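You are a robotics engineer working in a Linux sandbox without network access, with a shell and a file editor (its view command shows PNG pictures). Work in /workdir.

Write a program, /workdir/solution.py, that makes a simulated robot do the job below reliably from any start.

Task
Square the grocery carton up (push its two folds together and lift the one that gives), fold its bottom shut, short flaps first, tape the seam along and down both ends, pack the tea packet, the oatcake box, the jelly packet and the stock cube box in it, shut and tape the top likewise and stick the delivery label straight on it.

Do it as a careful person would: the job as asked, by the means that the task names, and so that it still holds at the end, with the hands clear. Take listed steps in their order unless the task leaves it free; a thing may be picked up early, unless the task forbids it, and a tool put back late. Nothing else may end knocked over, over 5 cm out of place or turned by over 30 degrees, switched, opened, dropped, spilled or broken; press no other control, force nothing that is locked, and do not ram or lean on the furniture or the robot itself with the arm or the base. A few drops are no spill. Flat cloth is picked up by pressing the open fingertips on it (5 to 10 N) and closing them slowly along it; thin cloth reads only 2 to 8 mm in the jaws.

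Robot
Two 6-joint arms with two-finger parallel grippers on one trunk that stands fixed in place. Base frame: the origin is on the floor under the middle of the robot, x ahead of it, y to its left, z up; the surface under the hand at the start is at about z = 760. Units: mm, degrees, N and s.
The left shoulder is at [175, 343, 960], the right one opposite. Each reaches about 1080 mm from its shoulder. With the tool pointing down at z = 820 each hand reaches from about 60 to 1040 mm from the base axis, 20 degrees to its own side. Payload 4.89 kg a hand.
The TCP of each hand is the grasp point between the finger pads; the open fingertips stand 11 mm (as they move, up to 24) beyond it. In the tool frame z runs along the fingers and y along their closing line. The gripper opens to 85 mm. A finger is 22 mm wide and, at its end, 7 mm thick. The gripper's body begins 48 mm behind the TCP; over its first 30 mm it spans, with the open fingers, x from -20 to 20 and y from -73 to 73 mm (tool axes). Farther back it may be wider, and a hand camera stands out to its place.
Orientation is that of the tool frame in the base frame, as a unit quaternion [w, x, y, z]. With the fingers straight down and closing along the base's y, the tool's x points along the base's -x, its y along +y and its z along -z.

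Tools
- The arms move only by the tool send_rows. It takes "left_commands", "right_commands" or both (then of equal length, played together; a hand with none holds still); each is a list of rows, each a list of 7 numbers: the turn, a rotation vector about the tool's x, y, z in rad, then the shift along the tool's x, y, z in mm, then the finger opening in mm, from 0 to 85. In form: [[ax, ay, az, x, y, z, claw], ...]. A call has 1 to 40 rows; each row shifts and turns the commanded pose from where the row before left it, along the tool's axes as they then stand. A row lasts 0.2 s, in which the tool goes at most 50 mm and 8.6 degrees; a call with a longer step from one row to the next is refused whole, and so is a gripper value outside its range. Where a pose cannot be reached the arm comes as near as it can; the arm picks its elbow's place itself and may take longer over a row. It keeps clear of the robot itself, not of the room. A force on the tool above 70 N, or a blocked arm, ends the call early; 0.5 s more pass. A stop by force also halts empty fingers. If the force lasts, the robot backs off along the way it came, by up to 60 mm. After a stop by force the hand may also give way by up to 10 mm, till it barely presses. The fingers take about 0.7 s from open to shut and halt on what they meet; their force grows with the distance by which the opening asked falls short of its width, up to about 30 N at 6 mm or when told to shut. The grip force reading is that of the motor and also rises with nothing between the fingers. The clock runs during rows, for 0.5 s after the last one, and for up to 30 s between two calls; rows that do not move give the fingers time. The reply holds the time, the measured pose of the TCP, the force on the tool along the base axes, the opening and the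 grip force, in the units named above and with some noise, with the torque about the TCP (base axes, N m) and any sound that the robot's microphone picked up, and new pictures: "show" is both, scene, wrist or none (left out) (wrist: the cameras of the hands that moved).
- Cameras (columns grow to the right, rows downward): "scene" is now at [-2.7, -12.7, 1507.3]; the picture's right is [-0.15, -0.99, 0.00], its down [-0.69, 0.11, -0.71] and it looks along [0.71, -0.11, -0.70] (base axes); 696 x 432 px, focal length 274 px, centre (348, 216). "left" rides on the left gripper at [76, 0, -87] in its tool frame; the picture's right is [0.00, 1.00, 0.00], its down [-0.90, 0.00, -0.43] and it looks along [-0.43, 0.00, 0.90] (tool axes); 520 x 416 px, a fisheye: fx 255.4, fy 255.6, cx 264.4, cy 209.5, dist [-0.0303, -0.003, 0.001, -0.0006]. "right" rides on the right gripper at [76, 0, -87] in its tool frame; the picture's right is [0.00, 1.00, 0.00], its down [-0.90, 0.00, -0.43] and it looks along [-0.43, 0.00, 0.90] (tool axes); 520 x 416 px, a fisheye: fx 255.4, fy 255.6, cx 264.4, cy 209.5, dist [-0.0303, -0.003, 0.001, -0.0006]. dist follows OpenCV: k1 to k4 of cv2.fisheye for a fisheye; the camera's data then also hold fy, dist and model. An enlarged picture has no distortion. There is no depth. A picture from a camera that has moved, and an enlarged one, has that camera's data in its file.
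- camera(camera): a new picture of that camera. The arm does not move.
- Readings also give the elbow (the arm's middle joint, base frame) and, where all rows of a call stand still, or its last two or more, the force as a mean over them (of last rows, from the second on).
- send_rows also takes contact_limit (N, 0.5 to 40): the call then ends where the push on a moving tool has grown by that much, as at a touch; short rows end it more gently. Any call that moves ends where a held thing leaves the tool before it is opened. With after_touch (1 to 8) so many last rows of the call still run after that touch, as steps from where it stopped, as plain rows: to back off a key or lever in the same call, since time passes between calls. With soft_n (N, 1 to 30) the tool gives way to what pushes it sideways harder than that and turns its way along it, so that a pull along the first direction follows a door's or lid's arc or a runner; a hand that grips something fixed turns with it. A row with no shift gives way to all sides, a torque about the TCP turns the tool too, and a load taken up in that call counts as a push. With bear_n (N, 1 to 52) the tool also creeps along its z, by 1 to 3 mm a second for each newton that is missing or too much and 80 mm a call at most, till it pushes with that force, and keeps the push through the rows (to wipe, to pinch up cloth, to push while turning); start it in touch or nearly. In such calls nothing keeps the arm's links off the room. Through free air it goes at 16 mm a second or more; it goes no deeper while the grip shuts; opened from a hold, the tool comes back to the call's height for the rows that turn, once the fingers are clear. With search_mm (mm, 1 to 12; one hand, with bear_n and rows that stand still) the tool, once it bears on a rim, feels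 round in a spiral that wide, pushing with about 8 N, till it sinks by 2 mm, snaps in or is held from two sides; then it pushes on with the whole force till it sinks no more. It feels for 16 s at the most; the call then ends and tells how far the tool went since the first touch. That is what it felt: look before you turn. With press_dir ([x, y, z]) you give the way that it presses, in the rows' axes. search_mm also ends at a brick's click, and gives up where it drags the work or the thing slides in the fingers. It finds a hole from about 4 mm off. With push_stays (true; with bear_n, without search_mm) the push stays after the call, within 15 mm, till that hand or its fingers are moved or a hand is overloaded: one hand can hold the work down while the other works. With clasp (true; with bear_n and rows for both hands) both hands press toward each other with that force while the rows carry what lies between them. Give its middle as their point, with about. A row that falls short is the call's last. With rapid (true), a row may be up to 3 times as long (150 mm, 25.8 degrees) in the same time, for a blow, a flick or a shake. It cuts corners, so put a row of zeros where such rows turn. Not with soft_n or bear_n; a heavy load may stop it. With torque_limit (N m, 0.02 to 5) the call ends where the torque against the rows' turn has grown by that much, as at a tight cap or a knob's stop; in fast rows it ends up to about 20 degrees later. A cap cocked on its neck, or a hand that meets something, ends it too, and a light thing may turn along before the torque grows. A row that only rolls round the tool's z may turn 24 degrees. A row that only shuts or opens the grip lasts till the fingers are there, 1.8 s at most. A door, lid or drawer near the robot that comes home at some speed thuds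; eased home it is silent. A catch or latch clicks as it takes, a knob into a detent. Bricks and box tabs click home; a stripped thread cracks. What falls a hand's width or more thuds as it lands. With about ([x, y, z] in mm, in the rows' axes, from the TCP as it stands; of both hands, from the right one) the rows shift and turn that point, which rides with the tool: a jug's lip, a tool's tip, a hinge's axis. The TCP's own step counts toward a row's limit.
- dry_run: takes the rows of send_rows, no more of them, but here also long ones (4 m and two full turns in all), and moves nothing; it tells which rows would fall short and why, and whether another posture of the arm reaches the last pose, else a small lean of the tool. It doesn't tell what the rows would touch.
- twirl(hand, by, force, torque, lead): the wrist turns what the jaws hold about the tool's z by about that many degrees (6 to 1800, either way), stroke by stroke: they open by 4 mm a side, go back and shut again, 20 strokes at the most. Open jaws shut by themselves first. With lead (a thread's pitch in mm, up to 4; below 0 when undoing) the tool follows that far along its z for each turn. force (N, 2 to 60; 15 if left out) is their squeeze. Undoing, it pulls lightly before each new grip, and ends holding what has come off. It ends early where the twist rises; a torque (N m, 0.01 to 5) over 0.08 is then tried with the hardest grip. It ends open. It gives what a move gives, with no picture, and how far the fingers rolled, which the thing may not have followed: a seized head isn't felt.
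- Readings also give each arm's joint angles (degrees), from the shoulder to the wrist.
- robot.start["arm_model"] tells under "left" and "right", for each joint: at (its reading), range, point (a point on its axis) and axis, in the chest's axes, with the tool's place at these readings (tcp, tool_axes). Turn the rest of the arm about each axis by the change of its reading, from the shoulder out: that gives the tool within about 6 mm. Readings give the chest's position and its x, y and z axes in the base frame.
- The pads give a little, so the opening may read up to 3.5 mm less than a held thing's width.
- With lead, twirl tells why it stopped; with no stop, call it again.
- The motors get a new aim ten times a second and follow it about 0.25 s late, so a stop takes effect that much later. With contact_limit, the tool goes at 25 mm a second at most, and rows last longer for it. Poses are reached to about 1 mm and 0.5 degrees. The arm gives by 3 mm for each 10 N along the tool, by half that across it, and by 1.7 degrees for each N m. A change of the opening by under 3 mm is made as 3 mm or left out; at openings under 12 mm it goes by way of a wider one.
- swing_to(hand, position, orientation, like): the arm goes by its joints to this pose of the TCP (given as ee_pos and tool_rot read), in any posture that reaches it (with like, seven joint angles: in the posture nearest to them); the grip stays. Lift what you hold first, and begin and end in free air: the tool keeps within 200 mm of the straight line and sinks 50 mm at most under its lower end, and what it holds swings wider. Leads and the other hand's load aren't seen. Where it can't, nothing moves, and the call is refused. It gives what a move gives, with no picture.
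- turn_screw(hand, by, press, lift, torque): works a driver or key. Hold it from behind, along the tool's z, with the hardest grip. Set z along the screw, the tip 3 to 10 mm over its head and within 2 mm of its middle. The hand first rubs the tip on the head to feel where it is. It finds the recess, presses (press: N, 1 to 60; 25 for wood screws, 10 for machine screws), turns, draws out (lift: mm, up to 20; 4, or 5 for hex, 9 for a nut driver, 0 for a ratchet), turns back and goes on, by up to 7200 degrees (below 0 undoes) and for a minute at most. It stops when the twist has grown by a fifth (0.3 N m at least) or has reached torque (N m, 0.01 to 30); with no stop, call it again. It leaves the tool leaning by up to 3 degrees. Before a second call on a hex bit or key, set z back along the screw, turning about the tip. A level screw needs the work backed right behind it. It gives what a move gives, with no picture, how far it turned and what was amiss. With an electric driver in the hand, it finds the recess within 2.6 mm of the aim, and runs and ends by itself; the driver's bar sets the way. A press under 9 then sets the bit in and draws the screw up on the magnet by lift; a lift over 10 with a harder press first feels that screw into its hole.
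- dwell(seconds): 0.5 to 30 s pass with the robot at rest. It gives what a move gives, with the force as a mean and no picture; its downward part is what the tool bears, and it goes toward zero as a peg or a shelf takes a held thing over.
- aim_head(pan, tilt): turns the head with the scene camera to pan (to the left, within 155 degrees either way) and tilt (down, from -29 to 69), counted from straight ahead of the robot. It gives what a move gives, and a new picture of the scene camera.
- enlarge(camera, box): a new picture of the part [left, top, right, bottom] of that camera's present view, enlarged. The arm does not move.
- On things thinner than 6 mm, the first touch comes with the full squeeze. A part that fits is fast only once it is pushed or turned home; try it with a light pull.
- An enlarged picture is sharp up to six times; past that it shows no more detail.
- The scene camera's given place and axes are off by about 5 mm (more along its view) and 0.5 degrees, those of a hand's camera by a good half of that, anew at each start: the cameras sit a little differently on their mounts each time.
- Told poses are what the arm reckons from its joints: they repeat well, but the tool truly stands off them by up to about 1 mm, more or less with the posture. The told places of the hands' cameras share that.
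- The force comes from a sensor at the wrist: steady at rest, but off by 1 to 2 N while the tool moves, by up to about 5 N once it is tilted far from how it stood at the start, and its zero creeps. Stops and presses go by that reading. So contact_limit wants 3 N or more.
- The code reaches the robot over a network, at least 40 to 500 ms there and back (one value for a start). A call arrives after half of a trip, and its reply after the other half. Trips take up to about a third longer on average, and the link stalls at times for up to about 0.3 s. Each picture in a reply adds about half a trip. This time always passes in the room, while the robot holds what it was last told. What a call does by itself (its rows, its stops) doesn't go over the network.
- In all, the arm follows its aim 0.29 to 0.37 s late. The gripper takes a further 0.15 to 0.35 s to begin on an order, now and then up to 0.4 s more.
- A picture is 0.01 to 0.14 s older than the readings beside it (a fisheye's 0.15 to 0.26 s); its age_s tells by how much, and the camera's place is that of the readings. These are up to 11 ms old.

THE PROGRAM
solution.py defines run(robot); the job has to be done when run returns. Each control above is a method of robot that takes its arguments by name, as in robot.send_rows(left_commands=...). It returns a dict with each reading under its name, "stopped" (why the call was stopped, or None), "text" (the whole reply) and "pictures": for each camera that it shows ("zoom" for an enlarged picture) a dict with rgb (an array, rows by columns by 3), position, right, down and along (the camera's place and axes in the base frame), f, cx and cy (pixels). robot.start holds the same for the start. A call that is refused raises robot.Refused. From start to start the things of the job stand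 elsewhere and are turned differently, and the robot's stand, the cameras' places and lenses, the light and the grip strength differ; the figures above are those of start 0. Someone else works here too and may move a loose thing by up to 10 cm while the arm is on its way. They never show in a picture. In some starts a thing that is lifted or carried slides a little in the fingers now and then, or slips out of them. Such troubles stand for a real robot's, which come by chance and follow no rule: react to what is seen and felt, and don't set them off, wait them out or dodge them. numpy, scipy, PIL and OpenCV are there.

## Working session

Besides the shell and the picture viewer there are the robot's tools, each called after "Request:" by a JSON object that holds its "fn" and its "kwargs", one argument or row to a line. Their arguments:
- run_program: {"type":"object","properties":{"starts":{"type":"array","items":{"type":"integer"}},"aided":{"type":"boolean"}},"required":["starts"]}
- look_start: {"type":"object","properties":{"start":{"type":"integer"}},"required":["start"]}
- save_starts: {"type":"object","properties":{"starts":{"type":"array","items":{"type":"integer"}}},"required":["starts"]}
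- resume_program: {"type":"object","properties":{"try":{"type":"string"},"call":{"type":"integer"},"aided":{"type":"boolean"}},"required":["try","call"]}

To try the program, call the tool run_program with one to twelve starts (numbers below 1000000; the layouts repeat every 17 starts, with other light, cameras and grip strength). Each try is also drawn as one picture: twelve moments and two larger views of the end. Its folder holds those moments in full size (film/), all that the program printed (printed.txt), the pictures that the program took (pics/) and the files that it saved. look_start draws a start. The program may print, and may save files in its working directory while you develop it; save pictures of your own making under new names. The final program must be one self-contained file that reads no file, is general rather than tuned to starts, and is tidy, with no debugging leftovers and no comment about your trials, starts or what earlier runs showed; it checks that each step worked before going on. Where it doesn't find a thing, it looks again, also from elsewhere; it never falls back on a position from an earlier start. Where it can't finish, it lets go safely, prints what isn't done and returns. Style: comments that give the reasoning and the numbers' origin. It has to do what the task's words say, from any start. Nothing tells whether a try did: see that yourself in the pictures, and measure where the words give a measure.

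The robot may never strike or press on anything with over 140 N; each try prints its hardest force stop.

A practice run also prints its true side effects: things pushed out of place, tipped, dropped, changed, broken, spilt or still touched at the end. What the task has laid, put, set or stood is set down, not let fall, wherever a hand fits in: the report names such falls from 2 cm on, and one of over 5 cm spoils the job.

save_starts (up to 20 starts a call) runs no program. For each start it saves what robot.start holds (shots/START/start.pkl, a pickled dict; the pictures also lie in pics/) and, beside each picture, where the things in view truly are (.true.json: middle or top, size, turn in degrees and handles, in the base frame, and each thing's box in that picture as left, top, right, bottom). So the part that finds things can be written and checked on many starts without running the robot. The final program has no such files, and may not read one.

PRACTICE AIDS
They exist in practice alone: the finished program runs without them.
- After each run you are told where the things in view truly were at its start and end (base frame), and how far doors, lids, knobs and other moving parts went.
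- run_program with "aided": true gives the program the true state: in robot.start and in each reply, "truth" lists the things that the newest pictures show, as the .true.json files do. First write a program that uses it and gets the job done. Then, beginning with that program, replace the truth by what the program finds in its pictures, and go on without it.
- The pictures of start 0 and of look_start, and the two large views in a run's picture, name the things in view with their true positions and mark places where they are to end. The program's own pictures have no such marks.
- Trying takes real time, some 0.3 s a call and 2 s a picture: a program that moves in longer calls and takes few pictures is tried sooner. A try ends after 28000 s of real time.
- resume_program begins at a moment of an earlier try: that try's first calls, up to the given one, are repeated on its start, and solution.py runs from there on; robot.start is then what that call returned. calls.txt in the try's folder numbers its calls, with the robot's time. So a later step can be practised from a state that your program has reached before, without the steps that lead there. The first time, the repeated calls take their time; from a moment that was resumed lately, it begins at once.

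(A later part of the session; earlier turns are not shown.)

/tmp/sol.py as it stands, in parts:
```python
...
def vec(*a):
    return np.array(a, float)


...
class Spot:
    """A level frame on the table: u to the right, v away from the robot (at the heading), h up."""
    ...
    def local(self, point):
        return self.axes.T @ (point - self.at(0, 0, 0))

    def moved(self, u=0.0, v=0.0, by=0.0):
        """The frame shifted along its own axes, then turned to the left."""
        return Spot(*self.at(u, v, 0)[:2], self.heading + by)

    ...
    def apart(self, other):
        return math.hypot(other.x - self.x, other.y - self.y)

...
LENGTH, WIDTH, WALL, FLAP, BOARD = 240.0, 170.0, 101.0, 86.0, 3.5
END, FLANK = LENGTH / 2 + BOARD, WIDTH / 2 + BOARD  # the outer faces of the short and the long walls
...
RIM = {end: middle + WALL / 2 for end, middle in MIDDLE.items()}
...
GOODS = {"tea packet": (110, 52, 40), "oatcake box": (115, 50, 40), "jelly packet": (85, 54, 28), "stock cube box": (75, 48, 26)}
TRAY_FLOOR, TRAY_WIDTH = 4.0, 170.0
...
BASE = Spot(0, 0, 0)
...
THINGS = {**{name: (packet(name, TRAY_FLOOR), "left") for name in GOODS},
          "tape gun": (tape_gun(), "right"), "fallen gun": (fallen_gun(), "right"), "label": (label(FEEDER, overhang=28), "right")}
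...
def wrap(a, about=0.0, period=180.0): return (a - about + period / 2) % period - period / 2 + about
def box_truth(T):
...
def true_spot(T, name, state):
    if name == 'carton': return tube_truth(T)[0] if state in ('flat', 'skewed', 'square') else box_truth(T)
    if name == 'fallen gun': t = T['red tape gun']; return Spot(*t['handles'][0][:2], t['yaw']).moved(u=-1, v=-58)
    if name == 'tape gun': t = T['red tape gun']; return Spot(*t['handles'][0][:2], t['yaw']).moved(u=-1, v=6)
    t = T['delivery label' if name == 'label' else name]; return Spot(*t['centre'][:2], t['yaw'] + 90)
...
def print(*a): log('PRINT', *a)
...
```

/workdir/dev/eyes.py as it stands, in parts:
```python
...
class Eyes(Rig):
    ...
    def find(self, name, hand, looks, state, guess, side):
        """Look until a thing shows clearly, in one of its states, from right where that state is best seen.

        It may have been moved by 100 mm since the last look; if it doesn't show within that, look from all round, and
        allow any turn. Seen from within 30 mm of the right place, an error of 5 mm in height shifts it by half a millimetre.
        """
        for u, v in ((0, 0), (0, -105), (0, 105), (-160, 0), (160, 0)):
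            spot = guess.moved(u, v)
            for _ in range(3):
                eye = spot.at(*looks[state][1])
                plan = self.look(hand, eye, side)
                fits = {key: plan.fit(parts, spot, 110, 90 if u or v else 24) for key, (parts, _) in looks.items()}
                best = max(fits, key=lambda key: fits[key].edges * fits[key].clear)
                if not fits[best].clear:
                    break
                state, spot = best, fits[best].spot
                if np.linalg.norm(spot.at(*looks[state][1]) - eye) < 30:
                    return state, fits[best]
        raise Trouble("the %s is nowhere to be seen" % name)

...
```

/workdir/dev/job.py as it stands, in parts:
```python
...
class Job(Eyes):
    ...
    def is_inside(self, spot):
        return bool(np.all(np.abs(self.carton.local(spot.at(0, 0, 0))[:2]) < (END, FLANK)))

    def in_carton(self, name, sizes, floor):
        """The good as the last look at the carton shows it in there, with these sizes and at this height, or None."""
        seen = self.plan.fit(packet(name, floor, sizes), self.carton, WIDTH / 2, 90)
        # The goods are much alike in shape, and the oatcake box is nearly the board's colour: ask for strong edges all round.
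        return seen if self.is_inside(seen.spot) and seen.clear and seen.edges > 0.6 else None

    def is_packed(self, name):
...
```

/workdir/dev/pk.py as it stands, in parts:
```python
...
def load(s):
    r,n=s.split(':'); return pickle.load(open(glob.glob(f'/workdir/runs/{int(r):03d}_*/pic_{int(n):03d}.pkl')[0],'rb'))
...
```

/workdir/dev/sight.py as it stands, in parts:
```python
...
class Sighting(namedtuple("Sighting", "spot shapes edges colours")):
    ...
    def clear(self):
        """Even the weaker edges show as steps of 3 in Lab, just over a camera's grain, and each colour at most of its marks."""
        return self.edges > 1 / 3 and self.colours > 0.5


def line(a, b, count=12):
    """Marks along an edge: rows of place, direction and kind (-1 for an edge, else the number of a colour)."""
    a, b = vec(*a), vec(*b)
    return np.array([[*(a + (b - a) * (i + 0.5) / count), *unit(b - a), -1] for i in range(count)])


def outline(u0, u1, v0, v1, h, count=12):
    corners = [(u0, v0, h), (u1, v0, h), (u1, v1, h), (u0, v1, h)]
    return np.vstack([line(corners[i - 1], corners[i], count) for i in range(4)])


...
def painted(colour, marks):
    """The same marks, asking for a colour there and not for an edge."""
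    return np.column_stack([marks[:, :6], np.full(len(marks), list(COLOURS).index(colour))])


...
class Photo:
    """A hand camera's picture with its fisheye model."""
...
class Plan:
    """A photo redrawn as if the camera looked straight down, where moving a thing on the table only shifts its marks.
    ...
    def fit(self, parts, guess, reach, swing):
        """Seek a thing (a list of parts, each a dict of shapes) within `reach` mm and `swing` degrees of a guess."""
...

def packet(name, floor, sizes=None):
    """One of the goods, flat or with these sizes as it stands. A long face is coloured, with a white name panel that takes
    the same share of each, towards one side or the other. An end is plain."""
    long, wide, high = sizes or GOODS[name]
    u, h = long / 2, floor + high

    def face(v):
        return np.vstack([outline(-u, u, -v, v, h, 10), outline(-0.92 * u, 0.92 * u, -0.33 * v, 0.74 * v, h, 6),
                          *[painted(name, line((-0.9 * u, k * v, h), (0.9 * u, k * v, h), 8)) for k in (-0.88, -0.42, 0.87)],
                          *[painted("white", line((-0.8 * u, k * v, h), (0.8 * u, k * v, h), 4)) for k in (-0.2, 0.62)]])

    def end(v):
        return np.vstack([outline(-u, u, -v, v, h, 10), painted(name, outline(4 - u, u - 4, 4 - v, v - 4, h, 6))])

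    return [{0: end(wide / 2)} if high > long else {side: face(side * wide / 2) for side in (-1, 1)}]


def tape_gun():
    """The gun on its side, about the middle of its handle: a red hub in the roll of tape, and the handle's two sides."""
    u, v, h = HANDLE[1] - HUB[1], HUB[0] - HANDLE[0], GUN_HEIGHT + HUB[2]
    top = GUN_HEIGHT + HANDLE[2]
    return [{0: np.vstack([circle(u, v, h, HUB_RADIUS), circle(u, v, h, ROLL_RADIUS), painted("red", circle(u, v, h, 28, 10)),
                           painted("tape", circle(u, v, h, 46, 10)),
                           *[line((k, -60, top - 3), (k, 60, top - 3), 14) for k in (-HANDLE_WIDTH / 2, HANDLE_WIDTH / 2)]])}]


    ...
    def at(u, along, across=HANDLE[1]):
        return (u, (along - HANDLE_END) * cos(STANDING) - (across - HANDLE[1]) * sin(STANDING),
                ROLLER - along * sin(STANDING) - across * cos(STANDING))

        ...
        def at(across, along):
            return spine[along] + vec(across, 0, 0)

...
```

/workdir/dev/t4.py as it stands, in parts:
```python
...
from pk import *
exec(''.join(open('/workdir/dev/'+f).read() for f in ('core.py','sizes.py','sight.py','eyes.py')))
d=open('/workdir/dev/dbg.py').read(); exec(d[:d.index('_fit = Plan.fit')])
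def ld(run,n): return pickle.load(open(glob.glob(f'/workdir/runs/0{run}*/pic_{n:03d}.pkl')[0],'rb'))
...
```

View /tmp/m.png

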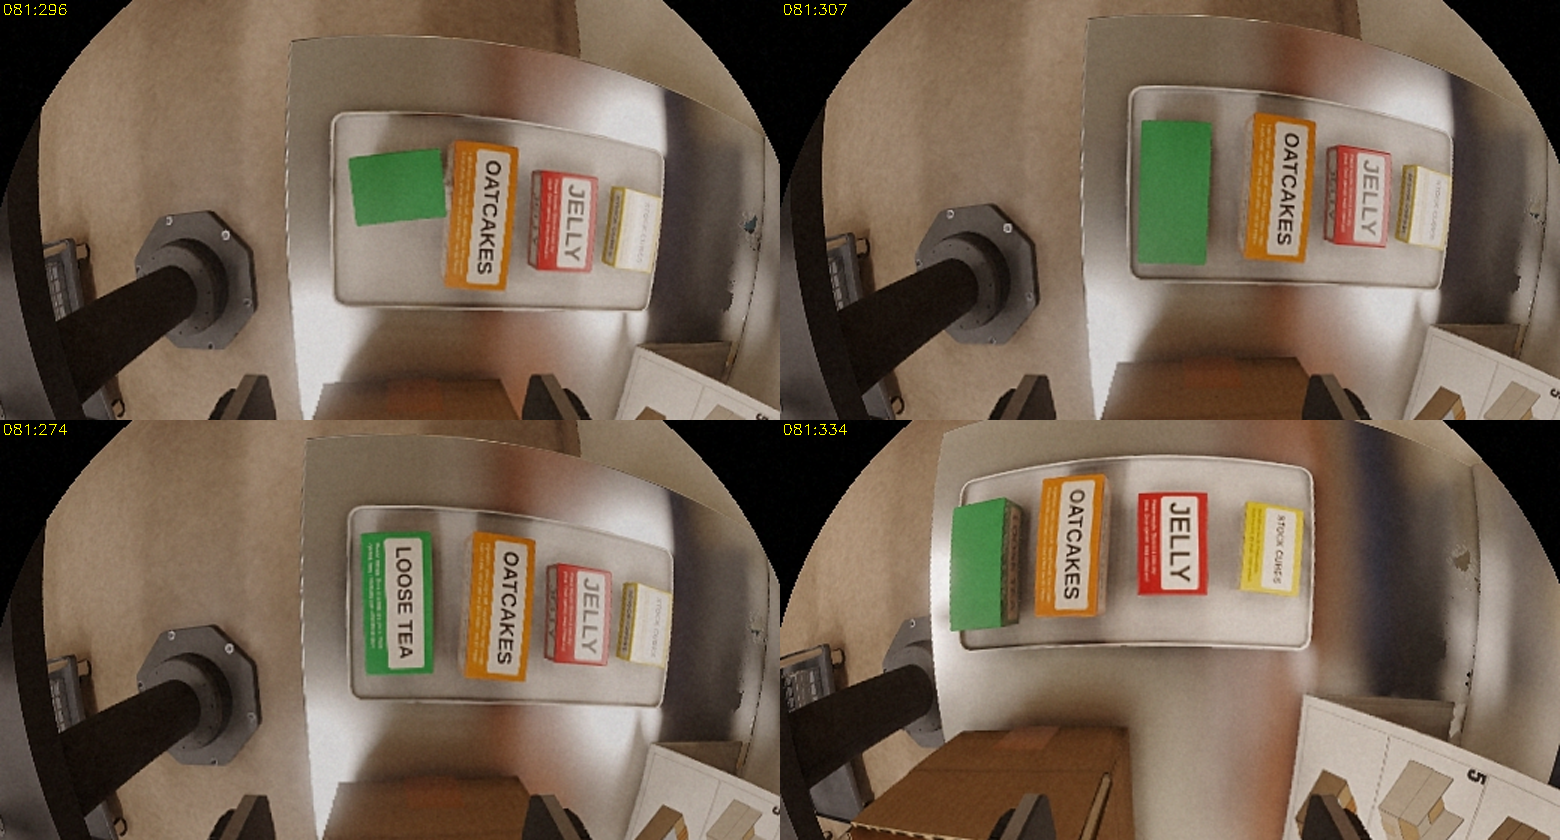

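```bash
cd /workdir/dev; python3 - <<'E'
s=open('sight.py').read()
a=s.index('def packet('); b=s.index('def tape_gun(')
new='''def packet(name, floor, sizes=None):
    """One of the goods, flat or with these sizes as it stands.

    Its top and its long sides have a white name panel, on the same share of each and off the middle; the rest is plain.
    Each shape has 64 marks for edges and 32 for colours, so that their scores can be compared.
    """
    long, wide, high = sizes or GOODS[name]
    u, h = long / 2, floor + high

    def stripes(colour, length, places, count):
        return [painted(colour, line((-length * u, v, h), (length * u, v, h), count)) for v in places]

    def plain(v):
        return np.vstack([outline(-u, u, -v, v, h, 16), *stripes(name, 0.9, vec(-0.8, -0.25, 0.25, 0.8) * v, 8)])

    def named(v):
        return np.vstack([outline(-u, u, -v, v, h, 10), outline(-0.92 * u, 0.92 * u, -0.33 * v, 0.74 * v, h, 6),
                          *stripes(name, 0.9, vec(-0.88, -0.42, 0.87) * v, 8), *stripes("white", 0.8, vec(-0.2, 0.62) * v, 4)])

    return [{0: plain(wide / 2), **{side: named(side * wide / 2) for side in (-1, 1) if high < long}}]


'''
open('sight.py','w').write(s[:a]+new+s[b:])
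E
cat > t23.py <<'E'
from t4 import *
import collections
from multiprocessing import Pool
def one(f):
    d=pickle.load(open(f,'rb')); who=d['who']; T=d['truth']; out=[]
    if not (who.startswith(('scan','calibrate','see:')) ): return out
    if not any(n in T for n in GOODS): return out
    P=Plan(Photo(d['pic'],0))
    if P.eye[1]<50: return out
    for name in GOODS:
        if name not in T or T[name]['centre'][1]<120: continue
        t=true_spot(T,name,name); parts=THINGS[name][0]
        if who.startswith('scan'): r=P.fit(parts,BASE.moved(-300,780),300,45)
        elif np.linalg.norm((P.eye-t.at(0,0,0))[:2])<(140 if who.startswith('calib') else 30): r=P.fit(parts,t.moved(20,-15),110,24)
        else: continue
        out.append((f,who.split(':')[0],name,r.shapes[0],r.spot.apart(t),wrap(r.spot.heading-t.heading),r.edges,r.colours,r.clear))
    return out
if __name__=='__main__':
    fs=sorted(glob.glob('/workdir/runs/04[789]*/pic_*.pkl'))
    with Pool(4) as p: R=sum(p.map(one,fs,8),[])
    g=collections.defaultdict(list)
    for r in R: g[r[1:4]].append(r)
    for k,v in sorted(g.items()):
        a=np.array([x[4:] for x in v],float); print(k,len(v),'err max %.1f head %.1f edges min %.2f col min %.2f clear %d'%(a[:,0].max(),abs(a[:,1]).max(),a[:,2].min(),a[:,3].min(),a[:,4].sum()))
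    for r in R:
        if not r[8] or r[4]>9: print(r)
E
nproc; time python3 t23.py
```

```text
2
('calibrate', 'jelly packet', 1) 20 err max 5.8 head 1.5 edges min 0.85 col min 1.00 clear 20
('calibrate', 'oatcake box', 1) 40 err max 6.1 head 1.1 edges min 0.77 col min 0.82 clear 40
('calibrate', 'stock cube box', 1) 20 err max 6.2 head 1.7 edges min 0.72 col min 0.98 clear 20
('calibrate', 'tea packet', 1) 60 err max 6.3 head 1.7 edges min 0.77 col min 1.00 clear 60
('scan', 'jelly packet', 1) 23 err max 8.0 head 2.5 edges min 0.78 col min 1.00 clear 23
('scan', 'oatcake box', 1) 23 err max 7.1 head 1.6 edges min 0.80 col min 1.00 clear 23
('scan', 'stock cube box', 1) 23 err max 7.1 head 1.7 edges min 0.61 col min 0.99 clear 23
('scan', 'tea packet', 1) 23 err max 8.1 head 1.1 edges min 0.76 col min 1.00 clear 23
('see', 'jelly packet', 1) 23 err max 6.0 head 0.8 edges min 0.85 col min 1.00 clear 23
('see', 'oatcake box', 1) 23 err max 5.9 head 1.1 edges min 0.79 col min 1.00 clear 23
('see', 'stock cube box', 1) 22 err max 5.6 head 0.9 edges min 0.77 col min 1.00 clear 22
('see', 'tea packet', 1) 48 err max 5.2 head 1.7 edges min 0.77 col min 1.00 clear 48
real	3m50.934s
user	6m53.663s
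sys	0m24.947s
```

```bash
cd /workdir/dev; cat > t24.py <<'E'
from t4 import *
import collections
from multiprocessing import Pool
def lies(name):
    l,w,h=GOODS[name]; return [(l,w,h),(l,h,w),(w,h,l)]
def one(f):
    d=pickle.load(open(f,'rb')); who=d['who']; T=d['truth']; out=[]
    if 'is_packed' in who:
        P=Plan(Photo(d['pic'],0)); c=box_truth(T); packed=d['state']['packed']
        for name in GOODS:
            there=name in T and T[name]['centre'][1]<120
            if name in packed: continue
            for i,sizes in enumerate(lies(name)):
                for floor in (7,35,47):
                    r=P.fit(packet(name,floor,sizes),c,WIDTH/2,90)
                    ins=np.all(np.abs(c.local(r.spot.at(0,0,0))[:2])<(END,FLANK))
                    if ins and r.clear: out.append((f[14:],'in',name,there,i,floor,r.shapes[0],round(float(r.edges),2),round(float(r.colours),2)))
    elif who.startswith('see:') and 'pack' in who:
        P=Plan(Photo(d['pic'],0)); packed=d['state']['packed']
        for name in GOODS:
            for i,sizes in enumerate(lies(name)):
                r=P.fit(packet(name,TRAY_FLOOR,sizes),Spot(*P.eye[:2],0),110,90)
                if r.clear:
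                    off=r.spot.apart(true_spot(T,name,name)) if name in T else 999
                    if off>12 or i: out.append((f[14:],'tray',name,round(off),i,r.shapes[0],round(float(r.edges),2),round(float(r.colours),2)))
    return out
if __name__=='__main__':
    fs=sorted(sum((glob.glob('/workdir/runs/%s*/pic_*.pkl'%r) for r in sys.argv[1:]),[]))
    with Pool(2) as p: R=sum(p.map(one,fs,8),[])
    pickle.dump(R,open('/tmp/t24.pkl','wb'))
    g=collections.defaultdict(list)
    for r in R: g[r[1:3]+((r[3],r[4],r[5],r[6]) if r[1]=='in' else (r[3]>12,r[4],r[5]))].append(r[-2])
    for k,v in sorted(g.items()): print(k,len(v),min(v),max(v))
E
time python3 t24.py 048 049; python3 - <<'E'
import sys; sys.path.insert(0,'/workdir/dev')
from t4 import *
for n in (307,310,313,328,331,334,296):
    d=ld('81',n); P=Plan(Photo(d['pic'],0)); t=true_spot(d['truth'],'tea packet','')
    l,w,h=GOODS['tea packet']
    print(n,t.x,t.y,[(round(r.spot.x),round(r.spot.y),r.shapes,round(float(r.edges),2),round(float(r.colours),2)) for s in [(l,w,h),(l,h,w),(w,h,l)] for r in [P.fit(packet('tea packet',4,s),t,110,90)]])
E
```

```text
('in', 'jelly packet', True, 0, 7, 1) 20 0.8 0.84
('in', 'jelly packet', True, 0, 35, 1) 20 0.71 0.8
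('in', 'jelly packet', True, 0, 47, 1) 20 0.57 0.76
('in', 'jelly packet', True, 1, 7, -1) 6 0.53 0.61
('in', 'jelly packet', True, 1, 7, 0) 14 0.44 0.59
('in', 'jelly packet', True, 1, 35, -1) 10 0.36 0.6
('in', 'jelly packet', True, 1, 35, 1) 10 0.43 0.55
('in', 'jelly packet', True, 1, 47, -1) 10 0.35 0.51
('in', 'jelly packet', True, 1, 47, 0) 1 0.4 0.4
('in', 'jelly packet', True, 1, 47, 1) 9 0.38 0.5
('in', 'jelly packet', True, 2, 7, 0) 12 0.35 0.45
('in', 'jelly packet', True, 2, 35, 0) 12 0.33 0.55
('in', 'jelly packet', True, 2, 47, 0) 16 0.39 0.53
('in', 'oatcake box', False, 1, 7, 0) 3 0.33 0.4
('in', 'oatcake box', False, 2, 7, 0) 4 0.33 0.37
('in', 'oatcake box', False, 2, 35, 0) 6 0.34 0.41
('in', 'oatcake box', False, 2, 47, 0) 3 0.34 0.36
('in', 'oatcake box', True, 0, 7, -1) 20 0.49 0.7
('in', 'oatcake box', True, 0, 35, -1) 20 0.73 0.88
('in', 'oatcake box', True, 0, 47, -1) 20 0.82 0.88
('in', 'oatcake box', True, 1, 7, -1) 2 0.46 0.51
('in', 'oatcake box', True, 1, 7, 1) 18 0.58 0.71
('in', 'oatcake box', True, 1, 35, -1) 16 0.62 0.71
('in', 'oatcake box', True, 1, 35, 1) 4 0.69 0.75
('in', 'oatcake box', True, 1, 47, -1) 20 0.55 0.7
('in', 'oatcake box', True, 2, 7, 0) 20 0.37 0.54
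('in', 'oatcake box', True, 2, 35, 0) 20 0.36 0.47
('in', 'oatcake box', True, 2, 47, 0) 20 0.37 0.49
('in', 'stock cube box', False, 0, 35, 0) 1 0.46 0.46
('in', 'stock cube box', False, 1, 7, -1) 2 0.52 0.55
('in', 'stock cube box', False, 1, 7, 0) 2 0.56 0.59
('in', 'stock cube box', False, 1, 7, 1) 3 0.49 0.52
('in', 'stock cube box', False, 1, 35, -1) 2 0.45 0.48
('in', 'stock cube box', False, 1, 35, 0) 1 0.51 0.51
('in', 'stock cube box', False, 1, 35, 1) 1 0.45 0.45
('in', 'stock cube box', False, 1, 47, 0) 1 0.47 0.47
('in', 'stock cube box', False, 1, 47, 1) 3 0.43 0.55
('in', 'stock cube box', False, 2, 7, 0) 5 0.48 0.55
('in', 'stock cube box', False, 2, 35, 0) 1 0.53 0.53
('in', 'stock cube box', False, 2, 47, 0) 1 0.54 0.54
('in', 'stock cube box', True, 0, 7, 1) 23 0.68 0.81
('in', 'stock cube box', True, 0, 35, 1) 23 0.78 0.87
('in', 'stock cube box', True, 0, 47, 1) 23 0.8 0.86
('in', 'stock cube box', True, 1, 7, -1) 10 0.71 0.79
('in', 'stock cube box', True, 1, 7, 0) 9 0.64 0.67
('in', 'stock cube box', True, 1, 7, 1) 3 0.68 0.74
('in', 'stock cube box', True, 1, 35, -1) 18 0.66 0.76
('in', 'stock cube box', True, 1, 35, 1) 5 0.64 0.72
('in', 'stock cube box', True, 1, 47, -1) 20 0.42 0.69
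('in', 'stock cube box', True, 1, 47, 1) 3 0.57 0.59
('in', 'stock cube box', True, 2, 7, 0) 22 0.37 0.5
('in', 'stock cube box', True, 2, 35, 0) 22 0.34 0.54
('in', 'stock cube box', True, 2, 47, 0) 19 0.39 0.58
('in', 'tea packet', True, 0, 7, -1) 20 0.85 0.88
('in', 'tea packet', True, 0, 35, -1) 20 0.58 0.76
('in', 'tea packet', True, 0, 47, -1) 20 0.48 0.62
('in', 'tea packet', True, 1, 7, -1) 20 0.6 0.76
('in', 'tea packet', True, 1, 35, -1) 20 0.49 0.59
('in', 'tea packet', True, 1, 47, -1) 20 0.49 0.58
('in', 'tea packet', True, 2, 7, 0) 19 0.34 0.48
('in', 'tea packet', True, 2, 35, 0) 20 0.34 0.48
('in', 'tea packet', True, 2, 47, 0) 17 0.34 0.44
('tray', 'jelly packet', False, 1, -1) 8 0.34 0.5
('tray', 'jelly packet', False, 1, 1) 15 0.38 0.44
('tray', 'jelly packet', False, 2, 0) 2 0.41 0.52
('tray', 'jelly packet', True, 0, -1) 4 0.38 0.46
('tray', 'jelly packet', True, 1, -1) 3 0.38 0.41
('tray', 'jelly packet', True, 1, 0) 1 0.48 0.48
('tray', 'jelly packet', True, 2, 0) 25 0.34 0.47
('tray', 'oatcake box', False, 1, 1) 40 0.5 0.71
('tray', 'oatcake box', True, 2, 0) 39 0.33 0.53
('tray', 'stock cube box', False, 1, -1) 31 0.34 0.71
('tray', 'stock cube box', False, 1, 1) 4 0.5 0.53
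('tray', 'stock cube box', False, 2, 0) 2 0.41 0.43
('tray', 'stock cube box', True, 0, -1) 12 0.36 0.47
('tray', 'stock cube box', True, 0, 1) 2 0.52 0.55
('tray', 'stock cube box', True, 1, -1) 2 0.54 0.61
('tray', 'stock cube box', True, 1, 0) 5 0.49 0.65
('tray', 'stock cube box', True, 1, 1) 2 0.5 0.53
('tray', 'stock cube box', True, 2, 0) 22 0.33 0.58
('tray', 'tea packet', False, 1, 1) 20 0.41 0.72
('tray', 'tea packet', False, 2, 0) 3 0.43 0.46
('tray', 'tea packet', True, 2, 0) 17 0.39 0.5
307 638.0 243.0 [(637, 242, [0], 0.86, 1.0), (633, 243, [0], 0.26, 1.0), (637, 259, [0], 0.33, 1.0)]
310 638.0 243.0 [(635, 242, [0], 0.86, 1.0), (635, 237, [0], 0.27, 1.0), (610, 229, [0], 0.33, 1.0)]
313 638.0 243.0 [(637, 243, [0], 0.85, 1.0), (646, 243, [0], 0.29, 1.0), (664, 259, [0], 0.35, 1.0)]
328 638.0 243.0 [(637, 243, [0], 0.86, 1.0), (645, 241, [0], 0.27, 1.0), (652, 246, [0], 0.32, 1.0)]
331 638.0 243.0 [(637, 242, [0], 0.88, 1.0), (630, 241, [0], 0.25, 1.0), (626, 246, [0], 0.34, 1.0)]
334 638.0 243.0 [(637, 243, [0], 0.86, 1.0), (648, 241, [0], 0.45, 1.0), (678, 247, [0], 0.37, 1.0)]
296 655.0 270.0 [(674, 274, [0], 0.52, 0.62), (678, 276, [0], 0.33, 0.62), (654, 271, [0], 0.87, 1.0)]
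real	4m45.605s
user	8m31.118s
sys	0m16.790s
```

```bash
cd /workdir/dev; python3 - <<'E'
s=open('sight.py').read()
s=s.replace('''    return [{0: plain(wide / 2), **{side: named(side * wide / 2) for side in (-1, 1) if high < long}}]
''','''    faces = {0: plain(wide / 2), -1: named(-wide / 2), 1: named(wide / 2)}
    return [{k: faces[k] for k in ([0] if high > long else [-1, 1] if high > wide else faces)}]
''')
s=s.replace('''        return self.edges > 1 / 3 and self.colours > 0.5
''','''        return self.edges > 1 / 3 and self.colours > 0.5

    @property
    def bold(self):
        """Clear, with steps of 11 in Lab all round. That is asked of the goods: one may pass for a part of another."""
        return self.clear and self.edges > 0.65
''')
open('sight.py','w').write(s)
s=open('eyes.py').read()
s=s.replace('''                if not fits[best].clear:
                    break
''','''                if not (fits[best].bold if name in GOODS else fits[best].clear):
                    break
''')
open('eyes.py','w').write(s)
s=open('job.py').read()
s=s.replace('''        # The goods are much alike in shape, and the oatcake box is nearly the board's colour: ask for strong edges all round.
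        return seen if self.is_inside(seen.spot) and seen.clear and seen.edges > 0.6 else None
''','''        return seen if seen.bold and self.is_inside(seen.spot) else None
''')
open('job.py','w').write(s)
E
ls ../runs/075_start68004/ ; cat ../runs/075_start68004/pics/$(ls ../runs/075_start68004/pics | grep json | sed -n 8p); cat > t25.py <<'E'
from t4 import *
import collections
from multiprocessing import Pool
FL={'tea packet':7,'oatcake box':47,'jelly packet':7,'stock cube box':35}
def one(run):
    out=collections.defaultdict(list)
    for f in sorted(glob.glob(run+'/pics/*_left.json'))[1:]:
        j=json.load(open(f)); pos=np.array(j['position'])
        tray=pos[1]>150 and abs(pos[2]-1090)<25; inside=abs(pos[1])<110 and abs(pos[2]-(760+RIM['top']+305))<6
        if not (tray or inside): continue
        j['rgb']=cv2.imread(f[:-4]+'png')[...,::-1].copy(); P=Plan(Photo(j,0))
        for name in GOODS:
            r=P.fit(packet(name,4 if tray else FL[name]),Spot(*pos[:2],0),25 if tray else 85,24 if tray else 90)
            if r.clear: out[name[:3]+('T' if tray else 'C')].append(round(float(r.edges),2))
    return run[14:],dict(out)
if __name__=='__main__':
    with Pool(2) as p:
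        for run,o in p.imap(one,sorted(sum((glob.glob('/workdir/runs/%s_*'%r) for r in sys.argv[1:]),[]))): print(run,' '.join('%s %s'%(k,'/'.join('%d'%round(100*x) for x in v)) for k,v in sorted(o.items())))
E
time python3 t25.py 050 065 075
```

```text
calls.txt
film
film.png
pics
printed.txt
solution.py
{"position": [648.4, 246.6, 1090.5], "right": [-1.0, 0.0038, -0.0022], "down": [0.0028, 0.9435, 0.3315], "along": [0.0034, 0.3314, -0.9435], "f": 255.4, "cx": 264.4, "cy": 209.5, "fy": 255.6, "dist": [-0.0303, -0.003, 0.001, -0.0006], "model": "fisheye", "age_s": 0.197}
Still running in the background as job /tmp/bash_jobs.1000/e648348b9eb4 (pid 19068).
```

```bash
cat /tmp/bash_jobs.1000/e648348b9eb4/stdout | tail -38; cat /tmp/bash_jobs.1000/e648348b9eb4/stderr
```

```text
printed.txt
solution.py
{"position": [648.4, 246.6, 1090.5], "right": [-1.0, 0.0038, -0.0022], "down": [0.0028, 0.9435, 0.3315], "along": [0.0034, 0.3314, -0.9435], "f": 255.4, "cx": 264.4, "cy": 209.5, "fy": 255.6, "dist": [-0.0303, -0.003, 0.001, -0.0006], "model": "fisheye", "age_s": 0.197}050_start123463 jelC 82/82 jelT 92 oatC 86/88/87/89/90/89/88 oatT 46/88 stoC 84/83/88 stoT 88 teaC 88/88 teaT 88/88/89
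050_start456794 jelC 81/81 jelT 35/34/89 oatC 86/85/87/87/87/87/87 oatT 35/88 stoC 81/81/85/36 stoT 81 teaC 86/86 teaT 87/87/87
050_start5001 jelC 80/80 jelT 58/85 oatC 82/83/84/85/86/85/86 oatT 44/78 stoC 85/84/87 stoT 82 teaC 83/83 teaT 79/79/76
050_start5004 jelC 83/82 jelT 68/90 oatC 86/86/89/88/88/88/88 oatT 41/88 stoC 85/84/87 stoT 82 teaC 88/86 teaT 87/88/87
050_start5006 jelC 81/83 jelT 61/89 oatC 87/87/88/88/88/88/89 oatT 47/89 stoC 81/82/87 stoT 84 teaC 88/87 teaT 87/87/89
050_start5008 jelC 83/81 jelT 61/91 oatC 88/88/90/89/89/90/90 oatT 50/90 stoC 86/85/88 stoT 86 teaC 88/88 teaT 89/89/89
050_start5009 jelC 81/81 jelT 33/91 oatC 88/87/89/88/89/89/89 oatT 51/90 stoC 84/84/87/37 stoT 86 teaC 88/88 teaT 89/88/89
050_start5011 jelC 82/83 jelT 35/88 oatC 85/86/86/87/85/88/85 oatT 39/81 stoC 83/84/87 stoT 84 teaC 87/86 teaT 82/83/82
050_start5013 jelC 81/81 jelT 63/90 oatC 86/87/88/88/88/88/88 oatT 45/89 stoC 82/83/85 stoT 85 teaC 87/87 teaT 88/87/88
050_start5014 jelC 82/83 jelT 59/87 oatC 84/83/85/86/86/86/87 oatT 46/82 stoC 87/88/88/41 stoT 75 teaC 86/86 teaT 85/84/83
050_start70006 jelC 81/81 jelT 57/88 oatC 86/85/86/87/86/87/88 oatT 45/86 stoC 84/82/87/41 stoT 78 teaC 86/87 teaT 85/85/86
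050_start987654 jelC 82/82 jelT 37/92 oatC 89/88/90/90/90/90/91 oatT 46/90 stoC 86/87/90 stoT 90 teaC 88/88 teaT 90/90/90
065_start170003 jelC 82/82 jelT 61/88 oatC 85/85/87/87/87/87/88 oatT 45/86 stoC 85/85/86/44 stoT 79 teaC 86/86 teaT 87/87/86
065_start170010 jelC 82/82 jelT 62/88 oatC 87/87/87/88/87/88/89 oatT 49/87 stoC 87/85/87/38 stoT 84 teaC 87/87 teaT 86/87/87
065_start20401 jelC 83/83 jelT 37/90 oatC 88/88/89/88/90/89/89/35 oatT 44/89 stoC 87/85/89/42 stoT 83 teaC 88/88 teaT 89/89/89
065_start20402 jelC 81/82 jelT 52/91 oatC 86/87/88/89/89/88/89 oatT 49/89 stoC 84/85/87 stoT 86 teaC 86/86 teaT 88/89/89
065_start20407 jelC 80/80 jelT 62/87 oatC 85/84/85/86/85/85/86 oatT 44/83 stoC 81/81/87/41 stoT 82 teaC 85/86 teaT 82/83/84
065_start20412 jelC 80/81 jelT 62/91 oatC 87/88/88/89/88/88/89 oatT 46/89 stoC 80/78/86 stoT 85 teaC 86/87 teaT 88/89/89
065_start20414 jelC 83/83 jelT 62/90 oatC 87/88/89/88/88/89/89 oatT 53/88 stoC 88/87/87 stoT 81 teaC 89/88 teaT 88/89/88
065_start34006 jelC 81/81 jelT 87 oatC 85/86/86/86/87/87/88 oatT 39/84 stoC 84/83/88 stoT 83 teaC 85/86 teaT 86/84/83
065_start34008 jelC 83/83 jelT 64/90 oatC 85/86/87/87/88/87/87 oatT 89 stoC 85/85/88/38 stoT 76 teaC 87/88 teaT 89/88/89
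065_start34009 jelC 82/82 jelT 35/88 oatC 85/87/88/88/87/87/88 oatT 39/88 stoC 84/82/87/36 stoT 75 teaC 87/87 teaT 87/87/88
065_start510013 jelC 83/84 jelT 35/89 oatC 88/88/88/89/88/88/89 oatT 39/87 stoC 86/88/88/40 stoT 80 teaC 87/87 teaT 86/87/86
065_start850016 jelC 79/80 jelT 36/88 oatC 87/87/87/87/87/88/88 oatT 43/89 stoC 81/83/85 stoT 83 teaC 85/85 teaT 88/88/87
075_start255007 jelC 83/81 jelT 91 oatC 87/87/89/88/88/89/88 oatT 47/89 stoC 81/83/88/35 stoT 84 teaC 88/87 teaT 89/89/89
075_start255009 jelC 80/80 jelT 58/89 oatC 34/86/87/87/87/89/88/88 oatT 46/87 stoC 85/87/88/39 stoT 86 teaC 86/88 teaT 89/88/88
075_start255014 jelC 81/81/82 jelT 58/85 oatC 85/85/86/87/87/86/87/87 oatT 40/83 stoC 85/85/86/44 stoT 71/81 teaC 85/85 teaT 84/85/85
075_start425002 jelC 81/82 jelT 66/90 oatC 86/86/89/89/89/87/88 oatT 50/88 stoC 85/85/87 stoT 85 teaC 87/88 teaT 86/87/87
075_start425016 jelC 82/82 jelT 62/91 oatC 86/88/88/88/88/88/88 oatT 47/89 stoC 85/84/87/36 stoT 85 teaC 87/87 teaT 89/88/89
075_start68000 jelC 83/83 jelT 67/90 oatC 88/88/88/88 oatT 47/89 stoT 78/77/77/79 teaC 88/88 teaT 89/89/89
075_start68004 jelC 81/80/80 jelT 87 oatC 85/85/87/87/87/87/87/86 oatT 34/87 stoC 82/80/84 stoT 76/68/76 teaC 86/86 teaT 86/85/86
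075_start68005 jelC 83/83 jelT 91 oatC 87/87/88/88/88/88/88 oatT 39/90 stoC 84/85/86 stoT 87 teaC 86/87 teaT 90/89/89
075_start68011 jelC 81/80 jelT 61/89 oatC 86/86/87/86/87/87/87 oatT 48/87 stoC 83/80/87/41 stoT 83 teaC 87/86 teaT 85/85/86
075_start68015 jelC 84/84 jelT 62/92 oatC 89/88/90/90/90/90/90 oatT 47/91 stoC 84/83/88 stoT 89 teaC 89/89 teaT 90/90/90
075_start765008 jelC 83/82 jelT 51/85 oatC 85/85/87/87/87/87/87 oatT 46/85 stoC 85/85/88/39 stoT 75 teaC 87/86 teaT 84/83/84
075_start765013 jelC 81/82/81 jelT 88 oatC 86/86/87/88/88/88/87/88 oatT 38/88 stoC 85/85/85/34 stoT 84/85 teaC 87/87 teaT 87/87/87

real	9m57.542s
user	17m25.544s
sys	0m55.521s
```

```bash
cd /workdir/dev; python3 - <<'E'
s=open('eyes.py').read()
s=s.replace('''                if not (fits[best].bold if name in GOODS else fits[best].clear):
                    break
                state, spot = best, fits[best].spot
                if np.linalg.norm(spot.at(*looks[state][1]) - eye) < 30:
                    return state, fits[best]
''','''                if not fits[best].clear:
                    break
                state, spot = best, fits[best].spot
                if np.linalg.norm(spot.at(*looks[state][1]) - eye) < 30:
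                    if name in GOODS and not fits[best].bold:
                        break
                    return state, fits[best]
''')
open('eyes.py','w').write(s)
E
cat /tmp/r.py; ./mk.sh core.py sizes.py sight.py eyes.py job.py dbg.py x9.py /tmp/r.py
```

```text
def run(robot):
    start('049_start17', 268)(robot, {'tea packet': ['end', 'in'], 'oatcake box': ['side', 'end', 'beside', 'in'], 'jelly packet': ['side', 'back', 'end', 'across'], 'stock cube box': ['end', 'side', 'back', 'beside', 'in']})
```

Request:
{"fn": "resume_program", "kwargs": {
  "try": "049_start17",
  "call": 268,
  "aided": true
}}

```text
start 17: the program ran to its end; ended at 1843 s after 344 calls; force stops 0; side effects: gb tea was dropped, not set down; gb oatcakes was dropped, not set down; gb jelly was dropped, not set down; tea packet was let fall 12 cm into its place; oatcake box was let fall 8 cm into its place; jelly packet was let fall 14 cm into its place; picture: runs/082_start17/film.png
truly, at the start (base frame, mm): grocery carton middle [750.0, 15.0, 762.0], turned -96.0 degrees; tea packet middle [640.0, 247.0, 784.0], turned -88.0 degrees; grocery carton inside top [706.0, 19.0, 848.0], turned -96.0 degrees; oatcake box middle [719.0, 247.0, 784.0], turned -92.0 degrees; jelly packet middle [798.0, 246.0, 778.0], turned -89.0 degrees; stock cube box middle [877.0, 245.0, 777.0], turned -93.0 degrees; delivery label middle [674.0, -557.0, 835.0], turned -94.0 degrees; red tape gun middle [758.0, -397.0, 789.0], turned -1.0 degrees; grocery tray middle [758.0, 246.0, 766.0], turned -90.0 degrees; grocery carton back bottom flap middle [640.0, -145.0, 772.0], turned to 0.0 degrees (shut 90.0, open 0.0); grocery carton back wall middle [734.0, -154.0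, 772.0], turned to 178.0 degrees (shut 90.0, open 0.0); grocery carton back top flap middle [827.0, -163.0, 772.0], turned to 0.0 degrees (shut 90.0, open 0.0); label feeder middle [700.0, -559.0, 797.0], turned -94.0 degrees; grocery carton left bottom flap middle [664.0, 59.0, 769.0], turned to 0.0 degrees (shut 90.0, open 0.0); grocery carton left wall middle [754.0, 50.0, 769.0], turned to 2.0 degrees (shut 90.0, open 0.0); grocery carton front bottom flap middle [657.0, 24.0, 762.0], turned to 0.0 degrees (shut 90.0, open 0.0)
truly, at the end (base frame, mm): grocery carton middle [758.0, -37.0, 812.0], turned -90.0 degrees; tea packet middle [672.0, 11.0, 787.0], turned -90.0 degrees; oatcake box middle [672.0, 10.0, 827.0], turned -90.0 degrees; jelly packet middle [691.0, 136.0, 794.0], turned 112.0 degrees; stock cube box middle [878.0, 247.0, 777.0], turned -94.0 degrees; delivery label middle [674.0, -557.0, 835.0], turned -94.0 degrees; grocery carton right top flap middle [672.0, -160.0, 902.0], turned to 0.0 degrees (shut 90.0, open 0.0); label feeder middle [700.0, -559.0, 797.0], turned -94.0 degrees; red tape gun middle [758.0, -399.0, 789.0], turned -1.0 degrees; grocery carton right wall middle [671.0, -161.0, 812.0], turned to 88.9 degrees (shut 90.0, open 0.0); grocery carton left top flap middle [671.0, 82.0, 902.0], turned to 1.3 degrees (shut 90.0, open 0.0); grocery carton back top flap middle [585.0, -40.0, 906.0], turned to 1.1 degrees (shut 90.0, open 0.0); grocery tray middle [760.0, 248.0, 766.0], turned -91.0 degrees; grocery carton left wall middle [671.0, 83.0, 812.0], turned to 88.9 degrees (shut 90.0, open 0.0)
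truly, parts that move: grocery carton back bottom flap turns from 90 (shut) to 0 (open) degrees: 0 at the start, 0 to 90.1 on the way, 90 at the end; grocery carton back wall turns from 90 (shut) to 0 (open) degrees: 178 at the start, 91.1 to 178 on the way, 91.1 at the end; grocery carton back top flap turns from 90 (shut) to 0 (open) degrees: 0 at the start, 0 to 1.2 on the way, 1.1 at the end; grocery carton left bottom flap turns from 90 (shut) to 0 (open) degrees: 0 at the start, 0 to 89.8 on the way, 89.7 at the end; grocery carton left wall turns from 90 (shut) to 0 (open) degrees: 2 at the start, 2 to 88.9 on the way, 88.9 at the end; grocery carton front bottom flap turns from 90 (shut) to 0 (open) degrees: 0 at the start, 0 to 90.1 on the way, 90 at the end; grocery carton right top flap turns from 90 (shut) to 0 (open) degrees: -0 at the start, -0 to -0 on the way, 0 at the end; grocery carton left top flap turns from 90 (shut) to 0 (open) degrees: 0 at the start, 0 to 1.4 on the way, 1.3 at the end
```

```bash
cd /workdir; grep -E "DROP|LIE|FALLEN|PRINT|SEEN carton" runs/082*/log.txt | grep -v "SEEN carton" | cut -c1-200
```

```text
   LIE (640.3, 249.8, 0.4 deg) true ([641.0, 249.0, 784.0], -89.0, 0)
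   DROP tea packet end
   FALLEN ((655.0, 270.1, -91.1 deg), (52, 40, 110), 4.0) true ([654.0, 270.0, 819.0], 97.0, 90)
   LIE (636.3, 235.7, -0.6 deg) true ([637.0, 235.0, 784.0], 90.0, 180)
   DROP tea packet in
   FALLEN ((672.9, -2.3, 3.6 deg), (110, 52, 40), 7.0) true ([674.0, -3.0, 787.0], -87.0, 177)
   LIE (638.1, 246.9, 0.0 deg) true ([638.0, 247.0, 784.0], 90.0, 180)
PRINT tea packet packed [671.0, 13.0, 787.0]
   LIE (719.5, 248.5, -2.5 deg) true ([720.0, 249.0, 784.0], -93.0, 0)
   DROP oatcake box side
   FALLEN ((706.2, 217.2, 84.6 deg), (115, 50, 40), 4.0) true ([706.0, 217.0, 784.0], 175.0, 0)
   LIE (706.5, 217.6, 84.6 deg) true ([706.0, 217.0, 784.0], 175.0, 0)
   DROP oatcake box end
   FALLEN ((670.3, 273.0, -90.1 deg), (50, 40, 115), 4.0) true ([670.0, 273.0, 821.0], -110.0, 90)
   LIE (637.4, 239.3, 0.0 deg) true ([637.0, 239.0, 784.0], -90.0, 180)
   DROP oatcake box beside
   FALLEN ((711.5, 189.3, -34.8 deg), (115, 50, 40), 4.0) true ([711.0, 188.0, 790.0], 51.0, 6)
   LIE (710.4, 189.3, -39.7 deg) true ([711.0, 188.0, 790.0], 51.0, 6)
   DROP oatcake box in
   FALLEN ((671.4, 13.0, 0.6 deg), (115, 50, 40), 47.0) true ([672.0, 12.0, 827.0], -89.0, 0)
   LIE (638.8, 248.4, 0.0 deg) true ([639.0, 248.0, 784.0], 90.0, 0)
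PRINT oatcake box packed [672.0, 11.0, 827.0]
   LIE (798.4, 248.1, 0.3 deg) true ([799.0, 248.0, 778.0], -90.0, 0)
   DROP jelly packet side
   FALLEN ((588.5, 215.8, -89.6 deg), (85, 54, 28), 4.0) true ([590.0, 215.0, 784.0], 0.0, 165)
   LIE (588.5, 215.8, -91.1 deg) true ([590.0, 215.0, 784.0], 0.0, 165)
   DROP jelly packet back
PRINT Trouble: an arm could not reach where it had to go
PRINT Trouble: the jelly packet is nowhere to be seen
PRINT Trouble: the jelly packet is nowhere to be seen
PRINT Trouble: the jelly packet is nowhere to be seen
PRINT jelly packet GAVE UP [691.0, 136.0, 794.0]
```

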